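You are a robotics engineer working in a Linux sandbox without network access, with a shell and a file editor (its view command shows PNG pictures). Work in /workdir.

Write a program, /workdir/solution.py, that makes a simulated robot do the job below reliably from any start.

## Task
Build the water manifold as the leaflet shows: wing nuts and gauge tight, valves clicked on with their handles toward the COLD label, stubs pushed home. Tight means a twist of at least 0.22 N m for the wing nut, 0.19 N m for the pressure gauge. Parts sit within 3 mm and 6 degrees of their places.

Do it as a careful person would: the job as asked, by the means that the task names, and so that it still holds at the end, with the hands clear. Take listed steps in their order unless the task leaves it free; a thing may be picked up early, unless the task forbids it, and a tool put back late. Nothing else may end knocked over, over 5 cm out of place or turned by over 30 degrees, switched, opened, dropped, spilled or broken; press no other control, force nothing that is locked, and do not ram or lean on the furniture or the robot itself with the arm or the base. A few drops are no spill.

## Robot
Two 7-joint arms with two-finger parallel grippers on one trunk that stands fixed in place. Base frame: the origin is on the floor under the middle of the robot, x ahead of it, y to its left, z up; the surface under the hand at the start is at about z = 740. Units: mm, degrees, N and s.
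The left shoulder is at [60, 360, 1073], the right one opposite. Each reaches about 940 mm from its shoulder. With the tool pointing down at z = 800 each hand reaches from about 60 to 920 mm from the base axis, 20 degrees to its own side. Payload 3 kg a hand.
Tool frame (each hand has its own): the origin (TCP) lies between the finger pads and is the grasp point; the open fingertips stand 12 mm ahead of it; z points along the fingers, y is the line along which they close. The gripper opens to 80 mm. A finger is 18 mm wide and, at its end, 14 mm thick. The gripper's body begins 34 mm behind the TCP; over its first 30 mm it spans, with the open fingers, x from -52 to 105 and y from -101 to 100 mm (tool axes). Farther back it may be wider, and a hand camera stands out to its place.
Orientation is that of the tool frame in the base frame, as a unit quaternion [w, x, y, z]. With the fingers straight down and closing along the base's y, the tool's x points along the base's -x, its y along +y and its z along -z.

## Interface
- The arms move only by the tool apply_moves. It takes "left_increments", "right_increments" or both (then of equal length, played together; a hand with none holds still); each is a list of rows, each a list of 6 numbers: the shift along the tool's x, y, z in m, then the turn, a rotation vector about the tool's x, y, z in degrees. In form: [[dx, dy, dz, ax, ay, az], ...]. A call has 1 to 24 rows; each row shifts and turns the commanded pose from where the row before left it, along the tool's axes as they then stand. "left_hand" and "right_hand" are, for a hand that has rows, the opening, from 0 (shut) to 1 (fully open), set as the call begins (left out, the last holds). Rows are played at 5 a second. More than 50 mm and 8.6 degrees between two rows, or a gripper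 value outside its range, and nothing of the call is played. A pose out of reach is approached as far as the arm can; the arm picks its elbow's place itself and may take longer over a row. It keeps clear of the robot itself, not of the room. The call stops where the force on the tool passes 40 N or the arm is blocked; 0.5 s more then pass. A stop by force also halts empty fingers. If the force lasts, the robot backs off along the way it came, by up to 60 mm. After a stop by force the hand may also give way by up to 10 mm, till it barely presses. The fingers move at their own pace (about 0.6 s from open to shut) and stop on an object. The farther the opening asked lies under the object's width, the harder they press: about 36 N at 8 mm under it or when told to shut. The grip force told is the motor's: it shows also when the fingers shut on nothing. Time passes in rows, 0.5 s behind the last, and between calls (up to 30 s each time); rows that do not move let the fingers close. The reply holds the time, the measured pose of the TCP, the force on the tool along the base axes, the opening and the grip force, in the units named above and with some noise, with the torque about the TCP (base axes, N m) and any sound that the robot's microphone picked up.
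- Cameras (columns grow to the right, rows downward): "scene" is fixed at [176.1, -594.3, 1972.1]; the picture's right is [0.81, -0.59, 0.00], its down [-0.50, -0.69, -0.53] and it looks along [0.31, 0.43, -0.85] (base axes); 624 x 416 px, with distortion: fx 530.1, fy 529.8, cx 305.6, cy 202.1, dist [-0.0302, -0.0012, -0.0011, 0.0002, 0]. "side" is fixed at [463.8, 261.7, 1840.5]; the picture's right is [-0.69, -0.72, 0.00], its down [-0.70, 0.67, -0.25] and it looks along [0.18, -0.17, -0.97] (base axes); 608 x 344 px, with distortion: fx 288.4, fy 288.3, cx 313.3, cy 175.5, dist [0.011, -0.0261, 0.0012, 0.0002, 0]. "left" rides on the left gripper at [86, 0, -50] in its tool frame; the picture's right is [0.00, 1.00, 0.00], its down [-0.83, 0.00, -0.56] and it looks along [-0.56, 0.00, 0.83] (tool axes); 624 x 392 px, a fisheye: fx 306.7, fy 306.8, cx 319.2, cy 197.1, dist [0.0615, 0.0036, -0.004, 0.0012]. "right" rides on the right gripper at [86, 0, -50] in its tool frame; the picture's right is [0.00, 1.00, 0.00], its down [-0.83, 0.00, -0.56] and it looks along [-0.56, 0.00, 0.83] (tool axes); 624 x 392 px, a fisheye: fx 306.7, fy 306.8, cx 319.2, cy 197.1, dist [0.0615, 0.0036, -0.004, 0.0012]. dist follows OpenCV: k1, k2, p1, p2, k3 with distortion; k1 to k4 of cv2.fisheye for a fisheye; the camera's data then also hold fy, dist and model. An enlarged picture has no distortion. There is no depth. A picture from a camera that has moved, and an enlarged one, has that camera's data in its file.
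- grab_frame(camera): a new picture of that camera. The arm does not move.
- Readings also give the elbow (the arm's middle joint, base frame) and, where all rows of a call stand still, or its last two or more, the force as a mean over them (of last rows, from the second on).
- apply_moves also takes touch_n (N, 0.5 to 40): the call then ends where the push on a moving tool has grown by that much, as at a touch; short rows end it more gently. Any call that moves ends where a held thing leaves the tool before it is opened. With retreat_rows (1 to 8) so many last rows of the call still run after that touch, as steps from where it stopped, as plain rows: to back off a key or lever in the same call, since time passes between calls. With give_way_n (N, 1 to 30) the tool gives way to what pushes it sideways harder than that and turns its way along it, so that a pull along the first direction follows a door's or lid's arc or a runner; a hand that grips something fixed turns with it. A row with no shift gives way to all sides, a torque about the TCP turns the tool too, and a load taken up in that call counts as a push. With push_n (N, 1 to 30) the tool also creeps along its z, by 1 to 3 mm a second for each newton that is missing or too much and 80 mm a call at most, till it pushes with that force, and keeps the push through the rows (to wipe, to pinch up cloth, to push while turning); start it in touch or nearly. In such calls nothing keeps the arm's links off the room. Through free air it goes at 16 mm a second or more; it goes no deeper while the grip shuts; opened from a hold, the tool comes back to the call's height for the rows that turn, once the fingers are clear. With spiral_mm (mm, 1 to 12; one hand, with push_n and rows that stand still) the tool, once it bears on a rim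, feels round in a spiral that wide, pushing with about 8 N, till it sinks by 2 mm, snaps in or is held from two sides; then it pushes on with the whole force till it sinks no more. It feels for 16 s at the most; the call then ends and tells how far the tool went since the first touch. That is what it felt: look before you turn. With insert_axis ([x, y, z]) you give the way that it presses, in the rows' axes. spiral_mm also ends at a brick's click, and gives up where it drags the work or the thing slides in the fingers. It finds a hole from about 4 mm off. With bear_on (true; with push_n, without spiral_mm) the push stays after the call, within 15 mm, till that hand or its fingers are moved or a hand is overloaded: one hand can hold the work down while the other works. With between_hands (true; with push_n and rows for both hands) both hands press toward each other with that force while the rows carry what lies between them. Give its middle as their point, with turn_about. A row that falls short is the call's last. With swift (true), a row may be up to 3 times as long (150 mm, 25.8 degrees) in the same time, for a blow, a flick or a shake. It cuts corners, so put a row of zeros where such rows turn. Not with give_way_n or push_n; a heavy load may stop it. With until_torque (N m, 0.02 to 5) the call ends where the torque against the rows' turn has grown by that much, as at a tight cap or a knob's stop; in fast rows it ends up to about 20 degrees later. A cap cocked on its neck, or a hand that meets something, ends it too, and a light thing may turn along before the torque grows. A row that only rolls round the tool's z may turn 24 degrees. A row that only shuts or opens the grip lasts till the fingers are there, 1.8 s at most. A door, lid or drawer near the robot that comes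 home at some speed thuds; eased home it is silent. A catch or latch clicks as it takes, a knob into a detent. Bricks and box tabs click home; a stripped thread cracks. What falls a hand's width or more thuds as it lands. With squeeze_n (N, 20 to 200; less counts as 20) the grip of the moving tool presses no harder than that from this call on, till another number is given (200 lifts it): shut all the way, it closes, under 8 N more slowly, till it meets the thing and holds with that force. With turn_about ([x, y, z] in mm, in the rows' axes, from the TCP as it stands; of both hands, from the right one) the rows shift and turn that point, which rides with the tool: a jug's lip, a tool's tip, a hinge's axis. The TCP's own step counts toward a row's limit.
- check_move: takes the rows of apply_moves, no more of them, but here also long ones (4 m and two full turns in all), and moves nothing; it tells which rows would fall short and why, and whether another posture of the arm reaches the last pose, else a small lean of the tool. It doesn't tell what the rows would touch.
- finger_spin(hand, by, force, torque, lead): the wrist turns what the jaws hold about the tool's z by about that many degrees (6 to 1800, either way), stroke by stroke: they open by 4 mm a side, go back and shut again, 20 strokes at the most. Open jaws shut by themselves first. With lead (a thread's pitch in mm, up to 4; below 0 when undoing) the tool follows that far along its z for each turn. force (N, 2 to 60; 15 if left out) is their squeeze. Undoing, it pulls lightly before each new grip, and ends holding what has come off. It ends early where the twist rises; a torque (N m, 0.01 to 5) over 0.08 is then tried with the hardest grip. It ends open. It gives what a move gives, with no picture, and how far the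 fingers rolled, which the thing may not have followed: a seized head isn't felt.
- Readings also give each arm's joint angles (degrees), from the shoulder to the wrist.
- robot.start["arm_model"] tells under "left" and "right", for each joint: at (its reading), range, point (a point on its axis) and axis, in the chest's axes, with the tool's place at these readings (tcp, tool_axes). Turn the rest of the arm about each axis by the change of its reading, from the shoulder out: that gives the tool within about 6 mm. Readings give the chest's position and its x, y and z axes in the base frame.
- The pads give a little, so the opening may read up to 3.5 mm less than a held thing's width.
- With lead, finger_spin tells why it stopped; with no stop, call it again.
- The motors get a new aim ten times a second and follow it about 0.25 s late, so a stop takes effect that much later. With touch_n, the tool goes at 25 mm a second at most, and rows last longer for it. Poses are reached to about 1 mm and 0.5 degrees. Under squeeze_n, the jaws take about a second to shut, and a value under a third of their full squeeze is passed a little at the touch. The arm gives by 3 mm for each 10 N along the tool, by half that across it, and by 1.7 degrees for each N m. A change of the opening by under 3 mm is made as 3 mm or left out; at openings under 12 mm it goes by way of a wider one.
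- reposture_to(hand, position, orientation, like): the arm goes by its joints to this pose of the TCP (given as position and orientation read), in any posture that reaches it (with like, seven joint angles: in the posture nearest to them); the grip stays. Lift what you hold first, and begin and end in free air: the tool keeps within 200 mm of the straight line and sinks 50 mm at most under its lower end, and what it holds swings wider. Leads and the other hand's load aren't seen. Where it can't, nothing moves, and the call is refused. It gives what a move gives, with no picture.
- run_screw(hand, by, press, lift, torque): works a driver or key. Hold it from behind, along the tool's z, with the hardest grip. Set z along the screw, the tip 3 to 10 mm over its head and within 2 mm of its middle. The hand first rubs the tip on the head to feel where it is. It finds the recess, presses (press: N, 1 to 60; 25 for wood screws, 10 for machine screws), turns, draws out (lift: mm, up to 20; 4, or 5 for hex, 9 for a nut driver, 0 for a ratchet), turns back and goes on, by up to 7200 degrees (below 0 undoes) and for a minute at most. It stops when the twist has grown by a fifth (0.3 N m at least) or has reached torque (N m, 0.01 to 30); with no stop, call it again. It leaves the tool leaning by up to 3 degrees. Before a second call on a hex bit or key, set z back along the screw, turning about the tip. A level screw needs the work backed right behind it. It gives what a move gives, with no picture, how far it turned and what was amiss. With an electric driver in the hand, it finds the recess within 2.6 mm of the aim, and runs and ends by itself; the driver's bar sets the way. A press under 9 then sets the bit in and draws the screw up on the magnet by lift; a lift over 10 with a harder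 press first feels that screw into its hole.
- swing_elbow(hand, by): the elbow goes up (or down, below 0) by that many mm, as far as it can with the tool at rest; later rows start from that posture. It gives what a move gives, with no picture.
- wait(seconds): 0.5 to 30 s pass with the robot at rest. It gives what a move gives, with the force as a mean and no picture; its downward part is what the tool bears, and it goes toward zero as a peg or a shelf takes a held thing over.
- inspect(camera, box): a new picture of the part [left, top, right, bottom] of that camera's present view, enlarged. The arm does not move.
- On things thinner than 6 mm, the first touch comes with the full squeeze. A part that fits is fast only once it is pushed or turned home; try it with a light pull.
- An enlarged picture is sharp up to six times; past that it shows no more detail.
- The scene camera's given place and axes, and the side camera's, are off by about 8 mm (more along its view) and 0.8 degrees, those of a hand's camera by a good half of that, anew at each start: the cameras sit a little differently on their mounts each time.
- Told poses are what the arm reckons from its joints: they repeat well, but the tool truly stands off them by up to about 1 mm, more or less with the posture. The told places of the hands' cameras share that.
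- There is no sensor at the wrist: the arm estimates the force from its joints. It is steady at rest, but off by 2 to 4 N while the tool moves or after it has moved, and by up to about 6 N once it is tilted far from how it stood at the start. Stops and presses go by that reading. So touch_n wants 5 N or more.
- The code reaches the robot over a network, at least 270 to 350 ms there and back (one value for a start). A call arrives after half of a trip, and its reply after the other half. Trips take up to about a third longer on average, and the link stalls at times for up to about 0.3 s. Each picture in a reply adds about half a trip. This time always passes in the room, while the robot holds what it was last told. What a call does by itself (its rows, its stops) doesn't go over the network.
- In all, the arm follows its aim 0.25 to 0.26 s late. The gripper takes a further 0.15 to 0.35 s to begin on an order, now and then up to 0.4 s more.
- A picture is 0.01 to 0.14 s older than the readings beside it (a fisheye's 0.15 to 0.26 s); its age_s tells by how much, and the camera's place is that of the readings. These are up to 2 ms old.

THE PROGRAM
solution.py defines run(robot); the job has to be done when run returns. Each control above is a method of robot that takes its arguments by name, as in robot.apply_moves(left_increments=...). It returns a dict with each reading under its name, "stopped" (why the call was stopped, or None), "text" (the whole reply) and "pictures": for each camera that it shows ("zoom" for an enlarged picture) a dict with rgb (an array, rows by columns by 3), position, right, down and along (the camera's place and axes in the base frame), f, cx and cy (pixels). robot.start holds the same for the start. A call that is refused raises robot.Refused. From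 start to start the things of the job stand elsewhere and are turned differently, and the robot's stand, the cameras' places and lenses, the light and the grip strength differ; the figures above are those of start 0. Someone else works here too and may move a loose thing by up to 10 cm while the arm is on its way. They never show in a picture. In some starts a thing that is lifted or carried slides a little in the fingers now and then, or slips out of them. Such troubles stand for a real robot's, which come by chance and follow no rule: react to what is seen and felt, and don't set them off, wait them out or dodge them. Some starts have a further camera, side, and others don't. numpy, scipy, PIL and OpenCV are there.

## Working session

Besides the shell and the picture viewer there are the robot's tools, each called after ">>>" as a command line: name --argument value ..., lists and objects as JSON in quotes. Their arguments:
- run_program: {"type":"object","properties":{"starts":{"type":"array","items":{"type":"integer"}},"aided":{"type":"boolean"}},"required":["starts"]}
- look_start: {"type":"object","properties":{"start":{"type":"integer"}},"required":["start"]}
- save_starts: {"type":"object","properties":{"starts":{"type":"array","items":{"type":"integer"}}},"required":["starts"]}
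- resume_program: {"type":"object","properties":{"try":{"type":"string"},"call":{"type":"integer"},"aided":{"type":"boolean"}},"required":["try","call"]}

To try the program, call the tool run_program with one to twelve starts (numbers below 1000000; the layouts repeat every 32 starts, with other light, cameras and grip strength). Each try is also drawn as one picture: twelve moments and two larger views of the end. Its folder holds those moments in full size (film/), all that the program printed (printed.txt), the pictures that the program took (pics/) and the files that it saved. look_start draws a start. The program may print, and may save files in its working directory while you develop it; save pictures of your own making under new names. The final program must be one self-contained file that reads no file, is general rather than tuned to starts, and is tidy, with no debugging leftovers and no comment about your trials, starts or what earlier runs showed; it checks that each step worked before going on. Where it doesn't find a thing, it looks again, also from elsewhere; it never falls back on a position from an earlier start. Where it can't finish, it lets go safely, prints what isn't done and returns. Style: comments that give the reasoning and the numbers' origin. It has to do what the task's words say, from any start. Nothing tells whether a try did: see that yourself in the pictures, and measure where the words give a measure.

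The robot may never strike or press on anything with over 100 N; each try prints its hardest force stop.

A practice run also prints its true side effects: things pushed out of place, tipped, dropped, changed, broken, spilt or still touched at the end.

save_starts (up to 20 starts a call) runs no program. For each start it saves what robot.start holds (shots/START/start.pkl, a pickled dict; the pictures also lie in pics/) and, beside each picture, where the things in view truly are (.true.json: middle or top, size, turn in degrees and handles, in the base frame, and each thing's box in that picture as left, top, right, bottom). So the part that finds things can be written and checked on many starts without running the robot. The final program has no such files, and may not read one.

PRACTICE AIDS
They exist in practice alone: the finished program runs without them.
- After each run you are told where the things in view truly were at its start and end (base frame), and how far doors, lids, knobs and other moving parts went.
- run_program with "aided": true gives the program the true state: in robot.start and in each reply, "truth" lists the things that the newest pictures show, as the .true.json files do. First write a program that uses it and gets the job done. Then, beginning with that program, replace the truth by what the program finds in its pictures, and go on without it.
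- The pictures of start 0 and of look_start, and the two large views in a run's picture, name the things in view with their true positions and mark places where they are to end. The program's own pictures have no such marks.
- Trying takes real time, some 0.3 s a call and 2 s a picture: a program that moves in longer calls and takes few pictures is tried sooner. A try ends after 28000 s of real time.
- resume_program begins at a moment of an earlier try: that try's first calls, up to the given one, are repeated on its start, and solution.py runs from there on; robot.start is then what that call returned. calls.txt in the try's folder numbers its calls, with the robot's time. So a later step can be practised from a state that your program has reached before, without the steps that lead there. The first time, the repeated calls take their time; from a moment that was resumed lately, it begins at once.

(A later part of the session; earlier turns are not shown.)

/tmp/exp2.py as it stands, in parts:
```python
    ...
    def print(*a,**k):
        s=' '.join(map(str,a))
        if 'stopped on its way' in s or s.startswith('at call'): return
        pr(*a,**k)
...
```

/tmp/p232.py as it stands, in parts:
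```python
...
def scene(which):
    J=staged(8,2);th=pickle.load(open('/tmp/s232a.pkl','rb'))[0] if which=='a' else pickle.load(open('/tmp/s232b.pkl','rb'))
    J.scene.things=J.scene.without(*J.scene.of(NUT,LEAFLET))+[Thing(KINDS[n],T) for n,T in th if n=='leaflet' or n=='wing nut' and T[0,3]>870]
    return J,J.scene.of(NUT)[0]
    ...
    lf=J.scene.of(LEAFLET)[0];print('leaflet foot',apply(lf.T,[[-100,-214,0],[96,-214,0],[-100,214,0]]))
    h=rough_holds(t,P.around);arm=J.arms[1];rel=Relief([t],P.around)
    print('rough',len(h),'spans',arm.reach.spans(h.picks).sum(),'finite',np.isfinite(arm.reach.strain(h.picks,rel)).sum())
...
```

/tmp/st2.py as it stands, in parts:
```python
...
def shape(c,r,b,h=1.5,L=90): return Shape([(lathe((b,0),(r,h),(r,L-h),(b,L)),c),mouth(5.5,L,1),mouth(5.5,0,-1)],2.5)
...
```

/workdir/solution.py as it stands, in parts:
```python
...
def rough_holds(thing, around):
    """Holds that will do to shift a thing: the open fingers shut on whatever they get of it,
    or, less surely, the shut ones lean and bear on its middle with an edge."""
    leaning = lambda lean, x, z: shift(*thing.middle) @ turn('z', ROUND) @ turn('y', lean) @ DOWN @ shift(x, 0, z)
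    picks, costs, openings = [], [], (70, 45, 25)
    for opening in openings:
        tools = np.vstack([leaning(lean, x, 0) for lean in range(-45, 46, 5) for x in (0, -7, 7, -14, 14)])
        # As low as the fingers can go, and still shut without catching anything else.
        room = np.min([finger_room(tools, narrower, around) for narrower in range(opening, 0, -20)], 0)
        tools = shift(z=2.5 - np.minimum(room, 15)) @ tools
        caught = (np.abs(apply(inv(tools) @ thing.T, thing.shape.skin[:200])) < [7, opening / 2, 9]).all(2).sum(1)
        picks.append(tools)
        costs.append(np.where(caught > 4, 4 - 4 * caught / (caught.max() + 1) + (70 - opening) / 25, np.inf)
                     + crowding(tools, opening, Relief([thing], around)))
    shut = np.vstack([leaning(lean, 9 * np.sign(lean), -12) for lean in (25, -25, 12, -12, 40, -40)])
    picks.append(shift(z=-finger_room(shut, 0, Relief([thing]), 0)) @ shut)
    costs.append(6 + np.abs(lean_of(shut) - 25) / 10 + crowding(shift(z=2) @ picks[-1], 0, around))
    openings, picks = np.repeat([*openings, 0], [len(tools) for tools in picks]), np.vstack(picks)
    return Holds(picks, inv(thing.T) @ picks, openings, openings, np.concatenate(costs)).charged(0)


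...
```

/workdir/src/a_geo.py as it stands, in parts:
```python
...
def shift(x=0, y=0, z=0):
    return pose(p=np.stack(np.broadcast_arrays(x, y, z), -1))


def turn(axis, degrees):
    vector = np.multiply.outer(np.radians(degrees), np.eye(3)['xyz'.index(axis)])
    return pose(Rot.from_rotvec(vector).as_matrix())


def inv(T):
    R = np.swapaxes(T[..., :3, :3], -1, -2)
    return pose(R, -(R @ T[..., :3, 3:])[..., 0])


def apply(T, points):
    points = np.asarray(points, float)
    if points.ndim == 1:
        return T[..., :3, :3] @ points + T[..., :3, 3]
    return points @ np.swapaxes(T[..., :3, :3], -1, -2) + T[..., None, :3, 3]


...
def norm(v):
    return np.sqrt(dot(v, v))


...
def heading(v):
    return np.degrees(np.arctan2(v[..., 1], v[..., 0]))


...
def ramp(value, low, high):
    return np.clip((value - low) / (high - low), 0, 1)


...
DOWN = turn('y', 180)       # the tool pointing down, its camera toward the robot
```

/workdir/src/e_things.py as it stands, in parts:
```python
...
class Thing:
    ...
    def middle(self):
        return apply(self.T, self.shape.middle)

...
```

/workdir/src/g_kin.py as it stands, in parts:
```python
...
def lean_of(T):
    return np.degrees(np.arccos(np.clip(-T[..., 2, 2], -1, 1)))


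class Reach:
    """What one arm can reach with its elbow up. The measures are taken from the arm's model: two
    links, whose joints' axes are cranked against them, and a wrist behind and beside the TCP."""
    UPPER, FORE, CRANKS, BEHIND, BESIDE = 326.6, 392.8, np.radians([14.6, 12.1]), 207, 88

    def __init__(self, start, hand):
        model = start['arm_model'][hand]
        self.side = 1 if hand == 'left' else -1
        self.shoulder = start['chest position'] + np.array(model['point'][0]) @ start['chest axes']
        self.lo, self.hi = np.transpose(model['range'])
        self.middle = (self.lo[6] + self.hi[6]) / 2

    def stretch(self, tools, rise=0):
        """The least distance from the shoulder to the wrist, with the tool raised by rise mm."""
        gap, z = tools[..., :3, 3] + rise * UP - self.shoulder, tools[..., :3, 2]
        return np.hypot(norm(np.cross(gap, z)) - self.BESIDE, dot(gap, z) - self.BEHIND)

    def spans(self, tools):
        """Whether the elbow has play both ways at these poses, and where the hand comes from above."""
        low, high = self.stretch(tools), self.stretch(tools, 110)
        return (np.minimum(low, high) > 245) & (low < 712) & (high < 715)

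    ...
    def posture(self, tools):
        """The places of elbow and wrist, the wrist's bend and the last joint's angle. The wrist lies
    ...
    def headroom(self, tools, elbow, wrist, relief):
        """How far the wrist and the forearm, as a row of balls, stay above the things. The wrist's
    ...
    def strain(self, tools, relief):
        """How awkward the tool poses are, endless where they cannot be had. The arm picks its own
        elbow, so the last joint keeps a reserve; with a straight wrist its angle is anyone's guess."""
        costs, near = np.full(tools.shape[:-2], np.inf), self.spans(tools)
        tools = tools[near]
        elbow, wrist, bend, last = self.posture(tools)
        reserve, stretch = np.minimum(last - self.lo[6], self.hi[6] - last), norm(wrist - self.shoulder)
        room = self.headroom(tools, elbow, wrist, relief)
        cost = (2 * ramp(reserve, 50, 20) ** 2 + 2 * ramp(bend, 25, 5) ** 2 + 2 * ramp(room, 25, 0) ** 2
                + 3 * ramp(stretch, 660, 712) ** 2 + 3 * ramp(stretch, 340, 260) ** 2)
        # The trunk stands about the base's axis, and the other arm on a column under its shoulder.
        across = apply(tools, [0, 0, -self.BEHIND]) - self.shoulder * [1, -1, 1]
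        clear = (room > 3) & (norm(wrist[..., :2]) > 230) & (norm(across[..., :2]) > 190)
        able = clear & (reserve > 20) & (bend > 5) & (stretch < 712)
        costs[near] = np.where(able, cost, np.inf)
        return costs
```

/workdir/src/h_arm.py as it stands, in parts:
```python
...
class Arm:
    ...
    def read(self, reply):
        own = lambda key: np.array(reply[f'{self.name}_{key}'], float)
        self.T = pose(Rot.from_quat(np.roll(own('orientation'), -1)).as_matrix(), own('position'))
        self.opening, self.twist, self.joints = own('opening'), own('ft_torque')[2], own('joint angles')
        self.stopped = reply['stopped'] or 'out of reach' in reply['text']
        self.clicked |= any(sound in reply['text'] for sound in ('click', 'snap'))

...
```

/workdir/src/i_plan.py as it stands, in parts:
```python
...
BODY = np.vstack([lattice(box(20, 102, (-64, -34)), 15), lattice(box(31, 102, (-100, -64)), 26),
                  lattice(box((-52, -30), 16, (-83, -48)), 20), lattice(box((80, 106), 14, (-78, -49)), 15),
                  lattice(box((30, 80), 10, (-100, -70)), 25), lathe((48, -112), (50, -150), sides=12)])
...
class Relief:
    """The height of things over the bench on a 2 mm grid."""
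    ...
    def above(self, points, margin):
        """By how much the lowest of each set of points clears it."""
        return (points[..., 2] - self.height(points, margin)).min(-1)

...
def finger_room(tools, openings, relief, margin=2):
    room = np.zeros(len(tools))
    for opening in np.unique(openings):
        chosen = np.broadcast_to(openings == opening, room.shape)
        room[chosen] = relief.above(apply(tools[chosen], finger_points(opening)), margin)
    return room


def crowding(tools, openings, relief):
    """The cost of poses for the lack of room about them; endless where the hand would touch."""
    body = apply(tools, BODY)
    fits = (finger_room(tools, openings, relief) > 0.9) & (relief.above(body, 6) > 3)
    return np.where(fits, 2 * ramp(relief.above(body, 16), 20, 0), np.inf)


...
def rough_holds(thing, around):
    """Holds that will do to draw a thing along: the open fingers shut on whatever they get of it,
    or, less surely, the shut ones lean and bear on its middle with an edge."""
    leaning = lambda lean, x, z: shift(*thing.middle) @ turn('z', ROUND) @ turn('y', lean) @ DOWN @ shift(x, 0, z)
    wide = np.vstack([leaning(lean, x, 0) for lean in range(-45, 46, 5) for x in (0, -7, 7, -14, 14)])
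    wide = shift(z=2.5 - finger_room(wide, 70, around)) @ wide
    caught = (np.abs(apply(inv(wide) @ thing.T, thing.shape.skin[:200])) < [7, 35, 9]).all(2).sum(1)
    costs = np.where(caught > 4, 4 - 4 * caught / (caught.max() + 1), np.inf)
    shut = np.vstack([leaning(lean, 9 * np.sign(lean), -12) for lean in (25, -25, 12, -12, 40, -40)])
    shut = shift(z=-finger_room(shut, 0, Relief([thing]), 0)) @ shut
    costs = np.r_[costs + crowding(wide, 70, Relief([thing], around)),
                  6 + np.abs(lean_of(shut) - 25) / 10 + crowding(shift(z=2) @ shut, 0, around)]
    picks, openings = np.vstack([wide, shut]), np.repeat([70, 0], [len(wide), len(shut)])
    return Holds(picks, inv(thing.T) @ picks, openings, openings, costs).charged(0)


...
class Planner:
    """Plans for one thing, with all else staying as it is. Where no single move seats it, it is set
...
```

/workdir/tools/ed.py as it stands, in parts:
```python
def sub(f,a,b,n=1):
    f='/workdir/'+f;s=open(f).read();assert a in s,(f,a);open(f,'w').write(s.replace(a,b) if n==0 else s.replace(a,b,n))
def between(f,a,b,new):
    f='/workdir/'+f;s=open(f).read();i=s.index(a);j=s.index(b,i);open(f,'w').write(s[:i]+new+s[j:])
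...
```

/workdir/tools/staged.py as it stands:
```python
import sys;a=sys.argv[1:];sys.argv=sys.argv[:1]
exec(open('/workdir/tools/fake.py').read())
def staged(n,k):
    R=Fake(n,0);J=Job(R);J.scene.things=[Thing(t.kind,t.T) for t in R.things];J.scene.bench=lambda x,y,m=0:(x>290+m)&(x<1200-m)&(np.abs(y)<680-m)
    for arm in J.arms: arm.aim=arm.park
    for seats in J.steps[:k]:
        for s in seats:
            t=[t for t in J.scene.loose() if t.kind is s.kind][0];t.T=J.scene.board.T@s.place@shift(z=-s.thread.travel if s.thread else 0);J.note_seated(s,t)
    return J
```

```bash
cd /workdir && grep -n "ROUND\b" src/a_geo.py src/b_shape.py src/e_things.py | head; cat > /tmp/p232b.py <<'EOF'
src=open('/tmp/p232.py').read().split("if 1:")[0]
exec(src)
J,t=scene('a');P=Planner(J.scene,J.arms,t,J.steps[2][1]);around=P.around;arm=J.arms[1];a=arm.reach
for th in J.scene.things: print(th.kind.name,th.middle)
rel=Relief([t],around)
pts=np.vstack([t.shape.corners,t.shape.skin[:200]])
rows=[]
for opening in (70,):
  for lean in range(20,51,5):
    for yaw in range(0,66,3):
      for x in (-14,-10.5,-7,-3.5,0,3.5,7,10.5,14):
        T=(shift(*t.middle)@turn('z',yaw+180)@turn('y',lean)@DOWN@shift(x,0,0))[None]
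        room=np.min([finger_room(T,n,around) for n in range(opening,0,-20)],0)
        T=shift(z=1.5-np.minimum(room,15))@T
        loc=apply(inv(T)@t.T,pts)[0]
        inside=np.minimum(9-np.abs(loc[:,0]),12-loc[:,2])
        m=min(inside[loc[:,1]>loc[:,1].max()-1].max(),inside[loc[:,1]<loc[:,1].min()+1].max())
        el,wr,bend,last=a.posture(T)
        body=apply(T,BODY)
        rows.append((lean,yaw,x,m,norm(wr-a.shoulder)[0],a.headroom(T,el,wr,rel)[0],rel.above(body,6)[0],rel.above(body,2)[0],finger_room(T,opening,rel)[0],bend[0],heading(T[0,:3,2]),T[0,0,3]-t.middle[0]))
rows=np.array(rows)
ok=(rows[:,4]<718)&(rows[:,3]>0)&(rows[:,7]>0)
print('lean yaw x margin stretch headroom body6 body2 finger bend head dx')
print(rows[ok][np.argsort(-rows[ok][:,3])][:60])
EOF
python3 /tmp/p232b.py
```

```text
src/e_things.py:8:ROUND = range(0, 360, 15)
src/e_things.py:46:        self.round = twins is ROUND
src/e_things.py:79:    body = [Pinch(shift(z=z), 24, cost, ROUND, aligns=True)
src/e_things.py:92:                [Pinch(shift(z=z), 15.6, cost, ROUND) for z, cost in ((8, 0), (45, 1), (82, 0))],
src/e_things.py:93:                turn('y', [70, 45, 20]), (0, 8), ROUND, reversible=True)
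src/e_things.py:114:             [Pinch(shift(z=43), 50, 0, ROUND), Pinch(shift(z=7), 21, 1, ROUND),
src/e_things.py:115:              Pinch(shift(z=18), 20, 1, ROUND)], turn('y', [155, 20]), (0, 10), ROUND)
hot manifold [366.9  10.8 784.6]
cold manifold [450.9  11.  784.8]
board [409.   -1.1 775.2]
peg board [444.5 325.9 749.3]
red stub [ 624.4 -145.2  793.4]
gauge stand [667.1 252.2 749.6]
blue stub [ 614.7 -190.4  793.4]
red stub [ 595.2 -280.5  794.2]
blue stub [ 634.1 -100.1  793.4]
blue stub [ 604.9 -235.5  793.9]
strap [ 409.2 -123.1  789. ]
gauge [685.9 274.2 776.3]
strap [408.7 120.9 788.7]
red valve [617.7 167.5 751.1]
blue valve [379.4 236.3 756.2]
blue valve [690.  431.2 750.9]
red valve [468.1 446.7 756.9]
blue valve [374.3 423.1 756.3]
rack [ 614.7 -190.3  753. ]
leaflet [975.5 151.7 895.9]
wing nut [ 900.3 -116.6  748.9]
lean yaw x margin stretch headroom body6 body2 finger bend head dx
[[ 50.   39.  -14.    6.5 708.3  85.9   7.1   7.1   1.5  17.2  39.   -7. ]
 [ 40.   39.  -10.5   6.5 708.8  73.2  19.8  19.8   1.5  21.3  39.   -6.3]
 [ 50.   51.   -7.    6.4 714.6  81.    7.1   7.1   1.5  30.   51.   -2.8]
 [ 35.   39.  -10.5   6.1 711.3  63.1  26.   26.    1.5  26.   39.   -6.7]
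 [ 35.   51.  -14.    6.  717.2  76.1  26.   26.    1.5  36.5  51.   -7.2]
 [ 50.   42.  -14.    5.9 708.8  87.5   7.1   7.1   1.5  20.2  42.   -6.7]
 [ 45.   39.  -10.5   5.9 708.6  78.3  13.5  13.5   1.5  18.5  39.   -5.8]
 [ 30.   39.  -10.5   5.8 716.3  60.9  32.   32.    1.5  33.3  39.   -7.1]
 [ 40.   36.  -10.5   5.8 707.5  59.8  19.8  19.8   1.5  18.8  36.   -6.5]
 [ 40.   42.  -10.5   5.8 710.3  76.6  19.8  19.8   1.5  24.   42.   -6. ]
 [ 45.   51.   -7.    5.8 715.5  78.7  13.5  13.5   1.5  31.   51.   -3.1]
 [ 45.   51.   -3.5   5.7 716.9  74.8  13.5  13.5   1.5  31.6  51.   -1.6]
 [ 35.   42.  -10.5   5.7 713.   72.9  26.   26.    1.5  28.5  42.   -6.4]
 [ 50.   36.  -14.    5.6 708.2  82.7   7.1   7.1   1.5  14.3  36.   -7.3]
 [ 45.   39.  -14.    5.6 707.   80.7  13.5  13.5   1.5  18.2  39.   -7.7]
 [ 50.   54.   -7.    5.6 716.4  77.    7.1   7.1   1.5  33.4  54.   -2.6]
 [ 50.   48.   -7.    5.5 713.2  83.1   7.1   7.1   1.5  26.7  48.   -3. ]
 [ 30.   42.  -10.5   5.5 718.   67.2  32.   32.    1.5  36.   42.   -6.8]
 [ 50.   54.  -10.5   5.5 715.3  80.8   7.1   7.1   1.5  33.2  54.   -4. ]
 [ 35.   39.   -7.    5.4 713.5  60.5  26.   26.    1.5  27.   39.   -4.5]
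 [ 40.   45.  -10.5   5.4 711.9  79.2  19.8  19.8   1.5  26.8  45.   -5.7]
 [ 35.   45.  -10.5   5.4 714.9  74.3  26.   26.    1.5  31.2  45.   -6.1]
 [ 50.   39.  -10.5   5.4 709.6  83.2   7.1   7.1   1.5  17.4  39.   -5.2]
 [ 50.   51.   -3.5   5.4 715.8  77.2   7.1   7.1   1.5  30.2  51.   -1.4]
 [ 35.   36.  -10.5   5.4 709.8  56.9  26.   26.    1.5  23.8  36.   -7. ]
 [ 45.   42.  -10.5   5.4 709.6  81.7  13.5  13.5   1.5  21.4  42.   -5.5]
 [ 40.   48.   -3.5   5.3 717.2  70.9  19.8  19.8   1.5  31.4  48.   -1.8]
 [ 40.   51.   -7.    5.3 717.5  73.3  19.8  19.8   1.5  33.9  51.   -3.4]
 [ 45.   36.  -10.5   5.3 707.8  70.3  13.5  13.5   1.5  15.8  36.   -6. ]
 [ 30.   36.   -7.    5.2 717.4  52.8  32.   32.    1.5  33.   36.   -4.9]
 [ 30.   36.  -10.5   5.2 714.8  56.1  32.   32.    1.5  31.2  36.   -7.4]
 [ 45.   45.  -14.    5.2 709.3  85.7  13.5  13.5   1.5  24.   45.   -7. ]
 [ 50.   45.  -14.    5.2 709.5  87.6   7.1   7.1   1.5  23.3  45.   -6.4]
 [ 35.   48.  -14.    5.1 714.9  77.7  26.   26.    1.5  33.1  48.   -7.7]
 [ 45.   42.  -14.    5.1 708.   84.5  13.5  13.5   1.5  21.1  42.   -7.4]
 [ 40.   51.  -14.    5.1 714.3  81.5  19.8  19.8   1.5  32.3  51.   -6.7]
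 [ 40.   42.  -14.    5.  708.5  78.9  19.8  19.8   1.5  23.4  42.   -8. ]
 [ 35.   42.   -7.    5.  715.1  69.7  26.   26.    1.5  29.5  42.   -4.3]
 [ 45.   54.   -7.    5.  717.5  76.2  13.5  13.5   1.5  34.6  54.   -2.9]
 [ 40.   33.  -10.5   5.  706.2  20.6  19.8  19.8   1.5  16.5  33.   -6.7]
 [ 45.   48.   -7.    4.9 713.8  80.2  13.5  13.5   1.5  27.8  48.   -3.3]
 [ 45.   48.   -3.5   4.9 715.2  76.8  13.5  13.5   1.5  28.2  48.   -1.7]
 [ 40.   39.  -14.    4.9 706.9  75.5  19.8  19.8   1.5  20.8  39.   -8.3]
 [ 40.   39.   -7.    4.8 710.7  70.6  19.8  19.8   1.5  21.9  39.   -4.2]
 [ 40.   54.  -14.    4.8 716.7  79.2  19.8  19.8   1.5  35.8  54.   -6.3]
 [ 35.   48.  -10.5   4.7 716.9  73.2  26.   26.    1.5  34.3  48.   -5.8]
 [ 45.   36.  -14.    4.7 706.2  72.8  13.5  13.5   1.5  15.5  36.   -8. ]
 [ 50.   57.  -14.    4.7 716.4  78.5   7.1   7.1   1.5  36.5  57.   -4.9]
 [ 50.   51.  -10.5   4.7 713.4  84.4   7.1   7.1   1.5  29.8  51.   -4.2]
 [ 50.   36.  -10.5   4.7 709.4  79.9   7.1   7.1   1.5  14.4  36.   -5.5]
 [ 50.   54.   -3.5   4.7 717.5  72.6   7.1   7.1   1.5  33.8  54.   -1.3]
 [ 35.   45.  -14.    4.7 712.8  77.9  26.   26.    1.5  30.2  45.   -8.1]
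 [ 50.   33.  -14.    4.7 708.1  74.7   7.1   7.1   1.5  11.4  33.   -7.5]
 [ 35.   33.  -10.5   4.6 708.4  49.2  26.   26.    1.5  21.8  33.   -7.2]
 [ 50.   48.   -3.5   4.6 714.4  80.2   7.1   7.1   1.5  26.9  48.   -1.5]
 [ 50.   42.  -10.5   4.6 710.1  84.9   7.1   7.1   1.5  20.4  42.   -5. ]
 [ 30.   33.  -10.5   4.6 713.5  49.8  32.   32.    1.5  29.3  33.   -7.6]
 [ 50.   57.  -10.5   4.6 717.5  74.3   7.1   7.1   1.5  36.9  57.   -3.7]
 [ 40.   48.   -7.    4.5 715.5  75.7  19.8  19.8   1.5  30.5  48.   -3.6]
 [ 35.   36.   -7.    4.5 712.1  54.5  26.   26.    1.5  24.8  36.   -4.6]]
```

```bash
cd /workdir && cat >> /tmp/p232b.py <<'EOF'
print('coarse grid')
for lean,yaw,x in ((45,45,-14),(40,45,-14),(40,45,-7),(45,45,-7),(40,40,-7),(40,40,-14),(35,40,-7),(35,40,-14),(30,30,-14)):
    T=(shift(*t.middle)@turn('z',yaw+180)@turn('y',lean)@DOWN@shift(x,0,0))[None]
    room=np.min([finger_room(T,n,around) for n in range(70,0,-20)],0)
    T=shift(z=2.5-np.minimum(room,15))@T
    loc=apply(inv(T)@t.T,t.shape.skin[:200])
    print(lean,yaw,x,'caught',(np.abs(loc)<[7,35,9]).all(2).sum(1),(np.abs(loc)<[7,35,11]).all(2).sum(1),'mid',apply(inv(T[0]),t.middle),'crowd',crowding(T,70,rel),'strain',a.strain(T,rel),a.stretch(T))
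EOF
python3 /tmp/p232b.py | tail -10; cat src/e_things.py | sed -n 1,149p; cat tools/ps.sh tools/all.sh
```

```text
coarse grid
45 45 -14 caught [34] [52] mid [ 1.  0. 13.] crowd [0.5] strain [inf] [703.3]
40 45 -14 caught [29] [51] mid [ 2.7  0.  13.5] crowd [0.] strain [inf] [706.3]
40 45 -7 caught [50] [70] mid [-1.4 -0.  10. ] crowd [0.] strain [inf] [710.7]
45 45 -7 caught [54] [70] mid [-2.5  0.   9.5] crowd [0.5] strain [inf] [707.3]
40 40 -7 caught [51] [75] mid [-1.4  0.  10. ] crowd [0.] strain [inf] [707.7]
40 40 -14 caught [25] [46] mid [ 2.7  0.  13.5] crowd [0.] strain [inf] [703.1]
35 40 -7 caught [48] [74] mid [-0.3  0.  10.4] crowd [2.] strain [inf] [712.4]
35 40 -14 caught [28] [46] mid [ 4.4  0.  13.6] crowd [0.] strain [inf] [707.4]
30 30 -14 caught [19] [34] mid [ 6.2  0.  13.4] crowd [2.] strain [inf] [708.8]


# ---------------------------------------------------------------------------------------------
# Kinds of things: how they can lie, and where the fingers can pinch them
# ---------------------------------------------------------------------------------------------

TABLE = 740
ROUND = range(0, 360, 15)
PLAY = 10       # the fingers open this much wider than what they take
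MOST_LEAN = 58  # beyond this the gripper's body meets the bench, unless it holds a thing high up


class Pinch:
    """A point between two faces that lie width apart along the y of frame. A round one can be
    pinched from any side about the frame's z. The cost says how little it is liked. aligns: whether
    fingers that come askew turn the thing into line as they shut."""

    def __init__(self, frame, width, cost=0, sides=(0, 180), play=PLAY, aligns=False):
        self.frame, self.width, self.cost, self.sides = frame, width, cost, sides
        self.opening, self.aligns = width + play, aligns


class Put:
    """A way to set a thing down on the bench, the number of the rest that it then rolls into by
    itself, and that roll in the thing's own frame. lean: how far the hand may lean for it."""

    def __init__(self, kind, T, rest, lean):
        self.T, self.rest, self.lean = T, rest, lean
        spin = offset(T, kind.rests[rest])[3:]
        radius = apply(np.array([T, kind.rests[rest]]), kind.shape.middle)[:, 2].mean()
        self.roll = inv(T) @ shift(*np.cross(spin, UP) * radius) @ kind.rests[rest]
        # The farther it has to roll, the less sure is where it ends.
        self.cost = 4 * norm(spin) ** 0.5


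class Kind:
    """rests: how it lies on a level top; leans: how else it is found, propped on something;
    lifts: how far above the bench; tips: how else it may be set down, each with the rest that it ends in.
    twins: the turns about its z after which it looks the same; doubles: the moves after which it
    nearly does; reversible: whether either end may be the lower."""

    def __init__(self, name, shape, count=1, rests=(np.eye(4),), pinches=(), leans=(), lifts=(0,),
                 twins=(0,), doubles=(), tips=(), reversible=False):
        self.name, self.shape, self.count, self.pinches, self.lifts = name, shape, count, pinches, lifts
        self.twins, self.doubles = turn('z', twins), doubles
        self.round = twins is ROUND
        # The moves that make another hold of a hold; a round thing is held with its y across the jaws.
        self.swaps = turn('z', [0, 180]) if self.round else self.twins
        if reversible:
            self.swaps = np.vstack([self.swaps, self.swaps @ shift(*2 * shape.middle) @ turn('y', 180)])
        placed = lambda R: self.grounded(R @ shift(*-shape.middle), 0)
        self.rests, self.leans = [placed(R) for R in rests], [placed(R) for R in leans]
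        self.puts = ([Put(self, T, rest, MOST_LEAN) for rest, T in enumerate(self.rests)]
                     + [Put(self, placed(R), rest, 75) for R, rest in tips])

    def grounded(self, T, level):
        return shift(z=level - apply(T, self.shape.corners)[..., 2].min(-1)) @ T

    def righting(self, T):
        """The rotation vector that leads from T to the nearest rest."""
        ups = np.vstack([(T @ self.twins)[:, :3, :3] @ rest[2, :3] for rest in self.rests])
        up = ups[ups[:, 2].argmax()]
        return unit(np.cross(up, UP)) * np.radians(angle(up, UP))


def manifold_kind(name, colour):
    bar = [Pinch(shift(x, 0, 14) @ turn('x', roll), BAR, abs(x) / 40)
           for x in (0, -25, 25, -50, 50) for roll in (0, 90)]
    # Only by the very end of a port can a manifold that lies on its side be righted.
    ports = [Pinch(shift(x, 0, z) @ turn('z', 90), 12.4, cost + abs(x) / 40)
             for x in PORTS[colour] for z, cost in ((35, 2), (46, 5), (48, 6))]
    return Kind(name, manifold_shape(colour), 1, turn('x', [0, 90, -90]), bar + ports,
                doubles=[turn('z', 180), *shift(z=14) @ turn('x', [45, -45]) @ shift(z=-14)])


def valve_kind(name, colour):
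    # Lying, it rolls till the handle touches, 107 degrees from the top, unless something stops it.
    lying = lambda roll, pitch=2: turn('y', pitch) @ turn('x', roll) @ turn('y', 90) @ turn('z', -90)
    body = [Pinch(shift(z=z), 24, cost, ROUND, aligns=True)
            for z, cost in ((3, 1), (8, 1), (28, 0.5), (48, 0), (52, 0.3), (55, 0.7))]
    ends = Pinch(shift(z=28) @ turn('x', 90), 56, 1.5)
    leans = ([lying(roll) for roll in (165, 70, 10)]
             + [lying(roll, pitch) for roll in (120, 80) for pitch in (14, -14)])
    tips = [(lying(roll * side), rest) for roll in (25, 45, 65, 85, 125, 145) for side, rest in ((1, 1), (-1, 2))]
    return Kind(name, valve_shape(colour), len(PORTS[colour]), [np.eye(4), lying(107), lying(-107)],
                body + [ends], leans, (0, 10), tips=tips,
                doubles=[shift(z=56) @ turn('y', 180), *turn('z', [45, -45, 110, -110, 180])])


def stub_kind(name, colour):
    return Kind(name, stub_shape(colour), len(PORTS[colour]), turn('y', [0, 90]),
                [Pinch(shift(z=z), 15.6, cost, ROUND) for z, cost in ((8, 0), (45, 1), (82, 0))],
                turn('y', [70, 45, 20]), (0, 8), ROUND, reversible=True)


BOARD = Kind('board', board_shape())
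MANIFOLD = {BLUE: manifold_kind('cold manifold', BLUE), RED: manifold_kind('hot manifold', RED)}
VALVE = {BLUE: valve_kind('blue valve', BLUE), RED: valve_kind('red valve', RED)}
STUB = {BLUE: stub_kind('blue stub', BLUE), RED: stub_kind('red stub', RED)}
# A strap that has fallen on its side or its back is stood on end, leaning so that it topples onto its legs.
STRAP = Kind('strap', strap_shape(), 2, turn('y', [0, 90, 180]),
             [Pinch(shift(0, y, 13.5) @ turn('z', 90), 24, abs(y) / 40, aligns=True) for y in (0, -20, 20, -40, 40)]
             + [Pinch(shift(0, y, z) @ turn('z', 90), 24, 4) for y in (-58, 58) for z in (6, 0)]
             + [Pinch(shift(x, y, 8) @ turn('x', 90), 16, 4, play=26) for x in (-5, 5) for y in (-60, 60)],
             [*turn('x', [15, 32, 48, 165, 148])], twins=(0, 180), doubles=[shift(z=27) @ turn('y', 180)],
             tips=[(turn('x', lean), 0) for lean in (68, 60)])
# The nut is pinched across its hub, with one finger between the wings, or from wing tip to wing tip.
# One that has fallen onto its wings is tipped over.
NUT = Kind('wing nut', nut_shape(), 2, turn('x', [0, 90, 122, 180]),
           [Pinch(shift(z=8), 17.8), Pinch(shift(z=7) @ turn('x', 90), 14, 2, play=28, aligns=True)]
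           + [Pinch(shift(z=z) @ turn('z', 90), 43.6, cost) for z, cost in ((17, 0.5), (14, 3))],
           twins=(0, 180), tips=[(turn('x', 160), 2)])
GAUGE = Kind('gauge', gauge_shape(), 1, turn('y', [0, 180, 66, 90]),
             [Pinch(shift(z=43), 50, 0, ROUND), Pinch(shift(z=7), 21, 1, ROUND),
              Pinch(shift(z=18), 20, 1, ROUND)], turn('y', [155, 20]), (0, 10), ROUND)
LEAFLET = Kind('leaflet', leaflet_shape())
RACK = Kind('rack', rack_shape())
PEG_BOARD = Kind('peg board', peg_board_shape(110, 50, (-80, 26), (0, 26), (80, 26), (-40, -26), (40, -26)))
STAND = Kind('gauge stand', peg_board_shape(30, 30, (0, 0)), twins=(0, 90, 180, 270))

# How far a thing may be from where it is believed to be: mm along, and radians about, the base axes.
LOOSE = np.array([10, 10, 6, 0.4, 0.4, 0.4])
FLAT = np.array([10, 10, 0.3, 0.002, 0.002, 0.3])


class Thing:
    def __init__(self, kind, T, give=LOOSE):
        self.kind, self.shape, self.T, self.give = kind, kind.shape, T, give
        self.riders = []        # the things fitted to it, which move with it
        self.places = []        # where it has been set down

    @property
    def middle(self):
        return apply(self.T, self.shape.middle)

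    def put(self, T):
        move = T @ inv(self.T)
        for rider in self.riders:
            rider.T = move @ rider.T
        self.T = T

    def budge(self, step):
        self.put(nudge(self.T @ shift(*self.shape.middle), step) @ shift(*-self.shape.middle))

    def copy(self, T, give):
        twin = Thing(self.kind, self.T, give)
        twin.riders = [Thing(rider.kind, rider.T) for rider in self.riders]
        twin.put(T)
        return twin
cat /tmp/even.txt /tmp/odd.txt | sort -n | awk '{s="";for(i=9;i<=NF;i++) if($i~/[STVD]/) s=s" "$i; if($2=="OK") print $1,$2,$4,$6,$8,s; else print}' | cut -c1-230
#!/bin/bash
python3 $1 $(seq 1 2 31) > /tmp/odd.txt 2>&1 & python3 $1 $(seq 0 2 30) > /tmp/even.txt 2>&1; wait
```

```bash
cd /workdir && cat > /tmp/p232b.py <<'EOF'
src=open('/tmp/p232.py').read().split("if 1:")[0]
exec(src)
J,t=scene('a');P=Planner(J.scene,J.arms,t,J.steps[2][1]);around=P.around;arm=J.arms[1];a=arm.reach
rel=Relief([t],around)
pts=np.vstack([t.shape.corners,t.shape.skin[:200]])
for flip in (0,180):
 rows=[]
 for opening in (70,):
  for lean in range(20,51,5):
    for yaw in range(0,66,3):
      for x in (-14,-10.5,-7,-3.5,0,3.5,7,10.5,14):
        T=(shift(*t.middle)@turn('z',yaw+180)@turn('y',lean)@DOWN@shift(x,0,0)@turn('z',flip))[None]
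        room=np.min([finger_room(T,n,around) for n in range(opening,0,-20)],0)
        T=shift(z=2-np.minimum(room,15))@T
        loc=apply(inv(T)@t.T,pts)[0]
        inside=np.minimum(9-np.abs(loc[:,0]),12-loc[:,2])
        m=min(inside[loc[:,1]>loc[:,1].max()-1].max(),inside[loc[:,1]<loc[:,1].min()+1].max())
        el,wr,bend,last=a.posture(T)
        body=apply(T,BODY)
        rows.append((lean,yaw,x,m,norm(wr-a.shoulder)[0],a.headroom(T,el,wr,rel)[0],rel.above(body,6)[0],finger_room(T,opening,rel)[0],bend[0],last[0],T[0,2,0],a.strain(T,rel)[0]))
 rows=np.array(rows)
 ok=(rows[:,4]<715)&(rows[:,3]>0)&(rows[:,6]>0)
 print(flip,a.lo[6],a.hi[6],'lean yaw x margin stretch headroom body6 finger bend last xz strain')
 print(rows[ok][np.argsort(-rows[ok][:,3])][:25])
EOF
python3 /tmp/p232b.py
```

```text
0 -209.0 119.0 lean yaw x margin stretch headroom body6 finger bend last xz strain
[[  40.    39.   -10.5    6.1  708.7   73.7   20.3    2.    21.3 -239.     0.6    inf]
 [  50.    39.   -14.     6.1  708.2   86.4    7.6    2.    17.2 -265.9    0.8    inf]
 [  50.    51.    -7.     6.1  714.5   81.6    7.6    2.    30.  -268.6    0.8    inf]
 [  35.    39.   -10.5    5.7  711.2   63.7   26.5    2.    26.  -228.3    0.6    inf]
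 [  45.    39.   -10.5    5.5  708.5   78.8   14.     2.    18.5 -251.3    0.7    inf]
 [  50.    42.   -14.     5.5  708.6   88.     7.6    2.    20.2 -267.8    0.8    inf]
 [  40.    42.   -10.5    5.4  710.2   77.1   20.3    2.    23.9 -242.6    0.6    inf]
 [  40.    36.   -10.5    5.4  707.3   60.3   20.3    2.    18.8 -234.7    0.6    inf]
 [  50.    36.   -14.     5.3  708.    83.3    7.6    2.    14.3 -263.6    0.8    inf]
 [  35.    42.   -10.5    5.2  712.9   73.4   26.5    2.    28.5 -232.2    0.6    inf]
 [  45.    39.   -14.     5.2  706.9   81.2   14.     2.    18.2 -252.7    0.7    inf]
 [  50.    48.    -7.     5.2  713.    83.7    7.6    2.    26.7 -267.9    0.8    inf]
 [  35.    39.    -7.     5.1  713.4   61.1   26.5    2.    27.  -227.1    0.6    inf]
 [  40.    45.   -10.5    5.   711.8   79.7   20.3    2.    26.7 -245.7    0.6    inf]
 [  45.    42.   -10.5    5.   709.5   82.3   14.     2.    21.4 -254.2    0.7    inf]
 [  50.    39.   -10.5    5.   709.5   83.8    7.6    2.    17.4 -264.5    0.8    inf]
 [  35.    45.   -10.5    5.   714.7   74.9   26.5    2.    31.2 -235.6    0.6    inf]
 [  35.    36.   -10.5    5.   709.6   57.5   26.5    2.    23.8 -223.9    0.6    inf]
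 [  45.    36.   -10.5    4.9  707.6   70.8   14.     2.    15.8 -247.7    0.7    inf]
 [  50.    45.   -14.     4.9  709.4   88.2    7.6    2.    23.3 -269.2    0.8    inf]
 [  45.    45.   -14.     4.8  709.2   86.3   14.     2.    24.  -257.9    0.7    inf]
 [  35.    48.   -14.     4.8  714.8   78.3   26.5    2.    33.1 -239.8    0.6    inf]
 [  30.    36.   -10.5    4.8  714.7   56.7   32.5    2.    31.1 -215.5    0.5    inf]
 [  45.    42.   -14.     4.7  707.9   85.1   14.     2.    21.1 -255.6    0.7    inf]
 [  40.    51.   -14.     4.7  714.2   82.1   20.3    2.    32.3 -251.6    0.6    inf]]
180 -209.0 119.0 lean yaw x margin stretch headroom body6 finger bend last xz strain
[[ 30.   36.  -10.5   4.8 714.7  56.7   6.3   2.   31.1 -35.5  -0.5   inf]
 [ 30.   33.  -10.5   4.1 713.3  50.3   6.3   2.   29.3 -31.   -0.5   inf]
 [ 30.   39.  -14.    3.9 713.7  64.4   6.3   2.   31.8 -40.8  -0.5   inf]
 [ 30.   30.  -10.5   3.5 712.2  46.9   6.3   2.   27.8 -26.1  -0.5   inf]
 [ 30.   36.  -14.    3.3 712.1  61.6   6.3   2.   29.7 -36.5  -0.5   inf]
 [ 30.   30.   -7.    3.1 714.9  44.5   6.3   2.   29.3 -25.3  -0.5   inf]
 [ 30.   27.  -10.5   2.9 711.2  43.2   6.3   2.   26.5 -20.9  -0.5   2.9]
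 [ 30.   33.  -14.    2.6 710.7  52.6   6.3   2.   28.  -31.9  -0.5   2.8]
 [ 30.   27.   -7.    2.3 714.   41.    6.3   2.   28.1 -20.3  -0.5   inf]
 [ 30.   24.  -10.5   2.2 710.5  35.1   6.3   2.   25.6 -15.4  -0.5   2.8]
 [ 30.   30.  -14.    2.  709.4  49.    6.3   2.   26.5 -26.9  -0.5   2.7]
 [ 30.   21.  -10.5   1.6 710.   31.8   4.5   2.   24.9  -9.6  -0.5   2.8]
 [ 30.   24.   -7.    1.4 713.4  33.7   4.5   2.   27.1 -14.9  -0.5   inf]
 [ 30.   27.  -14.    1.3 708.4  43.2   6.3   2.   25.3 -21.5  -0.5   2.6]
 [ 30.   24.  -14.    0.7 707.6  39.2   6.3   2.   24.3 -15.9  -0.5   2.5]
 [ 30.   21.  -14.    0.1 707.1  32.8   6.3   2.   23.7  -9.9  -0.5   2.5]]
```

```bash
cd /workdir && cat tools/ed.py; grep -n "default_rng\|def ramp" -A3 src/*.py | head -40; grep -n "spans(\|rough_holds\|\.rough" src/*.py tools/*.py; cat tools/plan.py | head -70; bash tools/ps.sh
```

```text
def sub(f,a,b,n=1):
    f='/workdir/'+f;s=open(f).read();assert a in s,(f,a);open(f,'w').write(s.replace(a,b) if n==0 else s.replace(a,b,n))
def between(f,a,b,new):
    f='/workdir/'+f;s=open(f).read();i=s.index(a);j=s.index(b,i);open(f,'w').write(s[:i]+new+s[j:])
A,B,C,D,E,F,G,H,I,J,Z=['src/%s.py'%x for x in'a_geo b_shape c_parts d_vision e_things f_search g_kin h_arm i_plan j_job z_dev'.split()]
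src/a_geo.py:91:def ramp(value, low, high):
src/a_geo.py-92-    return np.clip((value - low) / (high - low), 0, 1)
src/a_geo.py-93-
src/a_geo.py-94-
--
src/b_shape.py:57:        skin = skin[np.random.default_rng(0).permutation(len(skin))]
src/b_shape.py-58-        self.skin, self.normal, self.colour = skin[:, :3], skin[:, 3:6], skin[:, 6].astype(int)
src/b_shape.py-59-
src/b_shape.py-60-    def _edges(self, hull, colour):
--
src/b_shape.py:73:        rng = np.random.default_rng(0)
src/b_shape.py-74-        a, b, c = hull.points[hull.simplices].transpose(1, 0, 2)
src/b_shape.py-75-        area = np.cumsum(norm(np.cross(b - a, c - a))) / 2
src/b_shape.py-76-        marks = np.arange(0.5, max(1, area[-1] / self.spacing ** 2)) * self.spacing ** 2
--
src/d_vision.py:208:    steps = np.random.default_rng(0).normal(size=(40, 6)) @ np.linalg.inv(np.linalg.cholesky(narrowness))
src/d_vision.py-209-    steps *= np.linspace(0, 1.2, 40)[:, None]
src/d_vision.py-210-    for narrowing in (0.3, 0.3, 0.2, 0.2, 0.12, 0.12, 0.06):
src/d_vision.py-211-        H, g = np.tile(np.diag(thing.give ** -2), (len(steps), 1, 1)), np.zeros_like(steps)
src/g_kin.py:34:    def spans(self, tools):
src/g_kin.py:85:        costs, near = np.full(tools.shape[:-2], np.inf), self.spans(tools)
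src/i_plan.py:174:def rough_holds(thing, around):
src/i_plan.py:245:        holds, relief = rough_holds(self.thing, self.around), Relief([self.thing], self.around)
src/i_plan.py:261:            for arm, holds in self.rough:
src/i_plan.py:272:        able = [(arm, hold) for arm, holds in self.rough for hold in holds[holds.openings > 0][:1]]
tools/dls.py:34:    def spans(self, tools):
tools/dls.py:74:        return np.where(reached & clear & (reserve > 15) & self.spans(tools), cost, np.inf)
tools/stuck.py:18:            T=H.picks;c=arm.reach;sp=c.spans(T)
exec(open('/workdir/tools/staged.py').read())
for n in map(int,a):
    J=staged(n,0);log=[];t0=time.time();worst=0;ok='OK';rng=np.random.default_rng(n+100*int(os.environ.get('MOVE',0)))
    if os.environ.get('MOVE'):
        R=Fake(n,int(os.environ['MOVE']));R.things=J.scene.things
        for t in J.scene.loose():
            if t.kind not in STUB.values() and levelled(t) is not None and abs(t.kind.grounded(t.T,TABLE)[2,3]-t.T[2,3])<3: R.scatter(t,shift(*t.middle)@turn('z',rng.uniform(-30,30))@shift(*-t.middle)@t.T,30)
    def done(m):
        log.append('%s%s%d/%d%s'%(m.arm.name[0],m.thing.kind.name.split()[-1][0],round(lean_of(m.pick)),round(lean_of(m.end@m.hold)),('' if m.seat else '*')+'S'*bool(abs(m.opening-m.width-10)>.1 and abs(m.opening-m.width-28)>.1)+'V'*bool(m.width==14)+'T'*(not m.seat and any(np.allclose(m.end[2,:3],r.T[2,:3]) for r in m.thing.kind.puts[len(m.thing.kind.rests):]))))
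        for arm in J.arms: arm.aim=arm.park
        m.arm.aim=shift(z=70)@m.end@m.hold;m.thing.T=m.end
        if not m.seat:
            t=m.thing;t.put(m.end@m.roll)
        if not m.seat: m.thing.places.append(m.thing.middle);m.thing.budge(np.r_[rng.normal(0,1.5,2),0,0,0,rng.normal(0,.04)])
        if m.seat:
            J.note_seated(m.seat,m.thing);m.seat.fast=True
            if m.seat.thread: J.over_seat(m.seat,m.seat.thread.height,range(-105,121,15),m.seat.thread.clear);m.thing.T=shift(z=-m.seat.thread.travel)@m.end
            if m.seat.push: J.over_seat(m.seat,m.thing.shape.corners[:,2].max()+12,[0],0)
            if m.seat.handle: [J.over_seat(m.seat,54,sg*np.linspace(-4,18,4),34) for sg in (1,-1)]
    def drag(arm,t,tool,o,step): assert step is not None,"LIFT";log.append('DRAG%s%s%d/%d/o%d'%(arm.name[0],t.kind.name.split()[-1][0],norm(step[:3,3]),round(lean_of(tool)),o));t.T=step@t.T
    J.pick=lambda p,m:J.scene.failed.append(m.pick) or m;J.insert=J.set_down=done;J.drag=drag;J.carry=lambda p,m:m
    try:
        for k,seats in enumerate(J.steps):
            for _ in range(25):
                t1=time.time();go=J.advance(seats);worst=max(worst,time.time()-t1)
                if not go: break
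            else: raise Setback('loop')
    except Setback as e:
        ok='FAIL %s'%e;pickle.dump(([(t.kind.name,t.T,t in J.scene.loose()) for t in J.scene.things],k),open(f'/tmp/stuck{n}.pkl','wb'))
    print(n,ok,'moves %d cpu %.0f worst %.1f'%(len(log),time.time()-t0,worst),' '.join(log),flush=True)
0 OK 28 21 3.2 
1 OK 28 19 3.6 
2 OK 30 24 3.5  rn0/0*V
3 OK 26 17 2.9 
4 OK 27 20 2.8  rn0/0*V
5 OK 27 19 2.9 
6 OK 28 21 3.4  rn10/10*V rn5/5*V lv4/20*T lv28/13*T
7 OK 28 18 2.5  lv36/20*T
8 OK 25 13 1.6  DRAGrn59/30/o70
9 OK 27 20 3.3  rs5/5*S lv5/15*T
10 OK 30 22 2.8  DRAGls60/45/o70 rn5/5*V DRAGlv60/15/o70
11 OK 27 19 3.0 
12 OK 24 15 2.4 
13 OK 26 13 1.7 
14 OK 27 22 3.1 
15 OK 26 16 3.5  rn10/10*V
16 OK 25 16 2.3 
17 OK 27 17 2.7  rn10/10*V
18 OK 30 20 2.9  rs5/5*S rs20/20*S rn15/15*V
19 OK 27 16 2.5  lv10/4*T lv4/5*T
20 OK 29 20 2.8  rn15/15*SV rv15/2*T
21 OK 27 15 2.3  lv6/7*T
22 OK 27 22 2.9 
23 OK 28 17 2.9  rn10/10*V
24 OK 26 19 3.4  rn20/20*V rv15/14*T
25 OK 27 15 2.4  rs20/20*S
26 OK 26 15 2.1 
27 OK 28 19 2.8  rs10/10*S
28 OK 25 13 2.1  rn20/20*V
29 OK 26 19 2.9  rn25/25*V
30 OK 26 14 2.5  rn0/0*V
31 OK 29 21 2.8 
```

```bash
cd /workdir && cat > /tmp/e1.py <<'EOF'
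exec(open('/workdir/tools/ed.py').read())
sub(G,"""np.radians([14.6, 12.1]), 207, 88
""","""np.radians([14.6, 12.1]), 207, 88
    FARTHEST = UPPER + FORE - 4     # from the shoulder to the wrist, with the elbow 12 degrees short of straight
""")
sub(G,"(np.minimum(low, high) > 245) & (low < 712) & (high < 715)","(np.minimum(low, high) > 245) & (np.maximum(low, high) < self.FARTHEST)")
sub(G,"ramp(stretch, 660, 712)","ramp(stretch, 660, self.FARTHEST)")
sub(G,"(stretch < 712)","(stretch < self.FARTHEST)")
between(I,"def rough_holds","    shut = np.vstack(",'''def rough_holds(thing, around, arms):
    """Holds that will do to shift a thing: the open fingers shut on whatever they get of it,
    or, less surely, the shut ones lean and bear on its middle with an edge."""
    yaws = shift(*thing.middle) @ turn('z', range(0, 360, 3))
    leaning = lambda lean, x, z: yaws @ turn('y', lean) @ DOWN @ shift(x, 0, z)
    # Mostly a sample of the poses will do, but at the edge of reach the few that are left are all needed.
    poses = np.vstack([leaning(lean, x, 0) for lean in range(-45, 46, 5) for x in np.linspace(-14, 14, 9)])
    poses = poses[np.any([arm.reach.spans(shift(z=15) @ poses) for arm in arms], 0)]
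    poses = np.random.default_rng(0).permutation(poses)[:2500]
    picks, costs, openings = [], [], (70, 45, 25)
    for opening in openings:
        # As low as the fingers can go, and still shut without catching anything else.
        room = np.min([finger_room(poses, narrower, around) for narrower in range(opening, 0, -20)], 0)
        tools = shift(z=1.8 - np.minimum(room, 15)) @ poses
        points = apply(inv(tools) @ thing.T, np.vstack([thing.shape.skin[:200], thing.shape.corners]))
        caught = (np.abs(points[:, :200]) < [7, opening / 2, 9]).all(2).sum(1)
        # Unless the pads cover it well where it is widest, they may squeeze it out.
        x, y, z = points.T
        cover = np.min([np.where(side > side.max(0) - 1, np.minimum(9 - np.abs(x), 12 - z), 0).max(0)
                        for side in (y, -y)], 0)
        picks.append(tools)
        costs.append(np.where(caught > 4, 3 - 3 * caught / (caught.max(initial=0) + 1), np.inf) + 3 * ramp(cover, 6, 0)
                     + (70 - opening) / 25 + crowding(tools, opening, Relief([thing], around)))
''')
sub(I,"leaning(lean, 9 * np.sign(lean), -12) for","leaning(lean, 9 * np.sign(lean), -12)[::3] for")
sub(I,"costs.append(6 + np.abs(lean_of(shut)","costs.append(8 + np.abs(lean_of(shut)")
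sub(I,"rough_holds(self.thing, self.around), Relief","rough_holds(self.thing, self.around, self.arms), Relief")
EOF
python3 /tmp/e1.py; sed -i 's/rough_holds(t,P.around)/rough_holds(t,P.around,J.arms)/' /tmp/p232.py; cat tools/staged.py | head -20; time python3 /tmp/p232.py 2>&1 | grep -v spans.*strain
```

```text
import sys;a=sys.argv[1:];sys.argv=sys.argv[:1]
exec(open('/workdir/tools/fake.py').read())
def staged(n,k):
    R=Fake(n,0);J=Job(R);J.scene.things=[Thing(t.kind,t.T) for t in R.things];J.scene.bench=lambda x,y,m=0:(x>290+m)&(x<1200-m)&(np.abs(y)<680-m)
    for arm in J.arms: arm.aim=arm.park
    for seats in J.steps[:k]:
        for s in seats:
            t=[t for t in J.scene.loose() if t.kind is s.kind][0];t.T=J.scene.board.T@s.place@shift(z=-s.thread.travel if s.thread else 0);J.note_seated(s,t)
    return J
a [ 900.3 -116.6  748.9] nut x [ 0.8 -0.6 -0. ] z [-0.6 -0.8 -0. ]
leaflet foot [[ 851.8  -48.7  741.2]
 [1046.4  -72.4  740.5]
 [ 903.5  376.2  741.4]]
rough 296 spans 226 finite 21
without relief 29
right o 70 lean 30 y 126.0 [-7.4 -5.3  7.8] c 6.4
right o 70 lean 30 y 123.0 [-7.6 -5.   7.8] c 6.5
right o 70 lean 30 y 129.0 [-9.4 -7.6  7.8] c 6.9
right o 70 lean 30 y 120.0 [-7.9 -4.5  7.8] c 7.0
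right o 70 lean 30 y 126.0 [-9.8 -7.1  7.8] c 7.1
right o 70 lean 30 y 123.0 [-10.2  -6.6   7.8] c 7.2
right o 70 lean 30 y 120.0 [-5.2 -3.   7.8] c 7.5
right o 70 lean 30 y 120.0 [-10.5  -6.1   7.8] c 7.5
drag (np.int64(70), np.float64(30.0), np.float64(126.0), array([-7.4, -5.3,  7.8]), array([-56.4,  20.5,   0. ]))
b [919.9 -94.9 749. ] nut x [0.2 1.  0. ] z [ 1.  -0.2  0. ]
leaflet foot [[ 851.8  -48.7  741.2]
 [1046.4  -72.4  740.5]
 [ 903.5  376.2  741.4]]
rough 7 spans 0 finite 0
without relief 0
drag None
real	0m1.897s
user	0m1.790s
sys	0m0.095s
```

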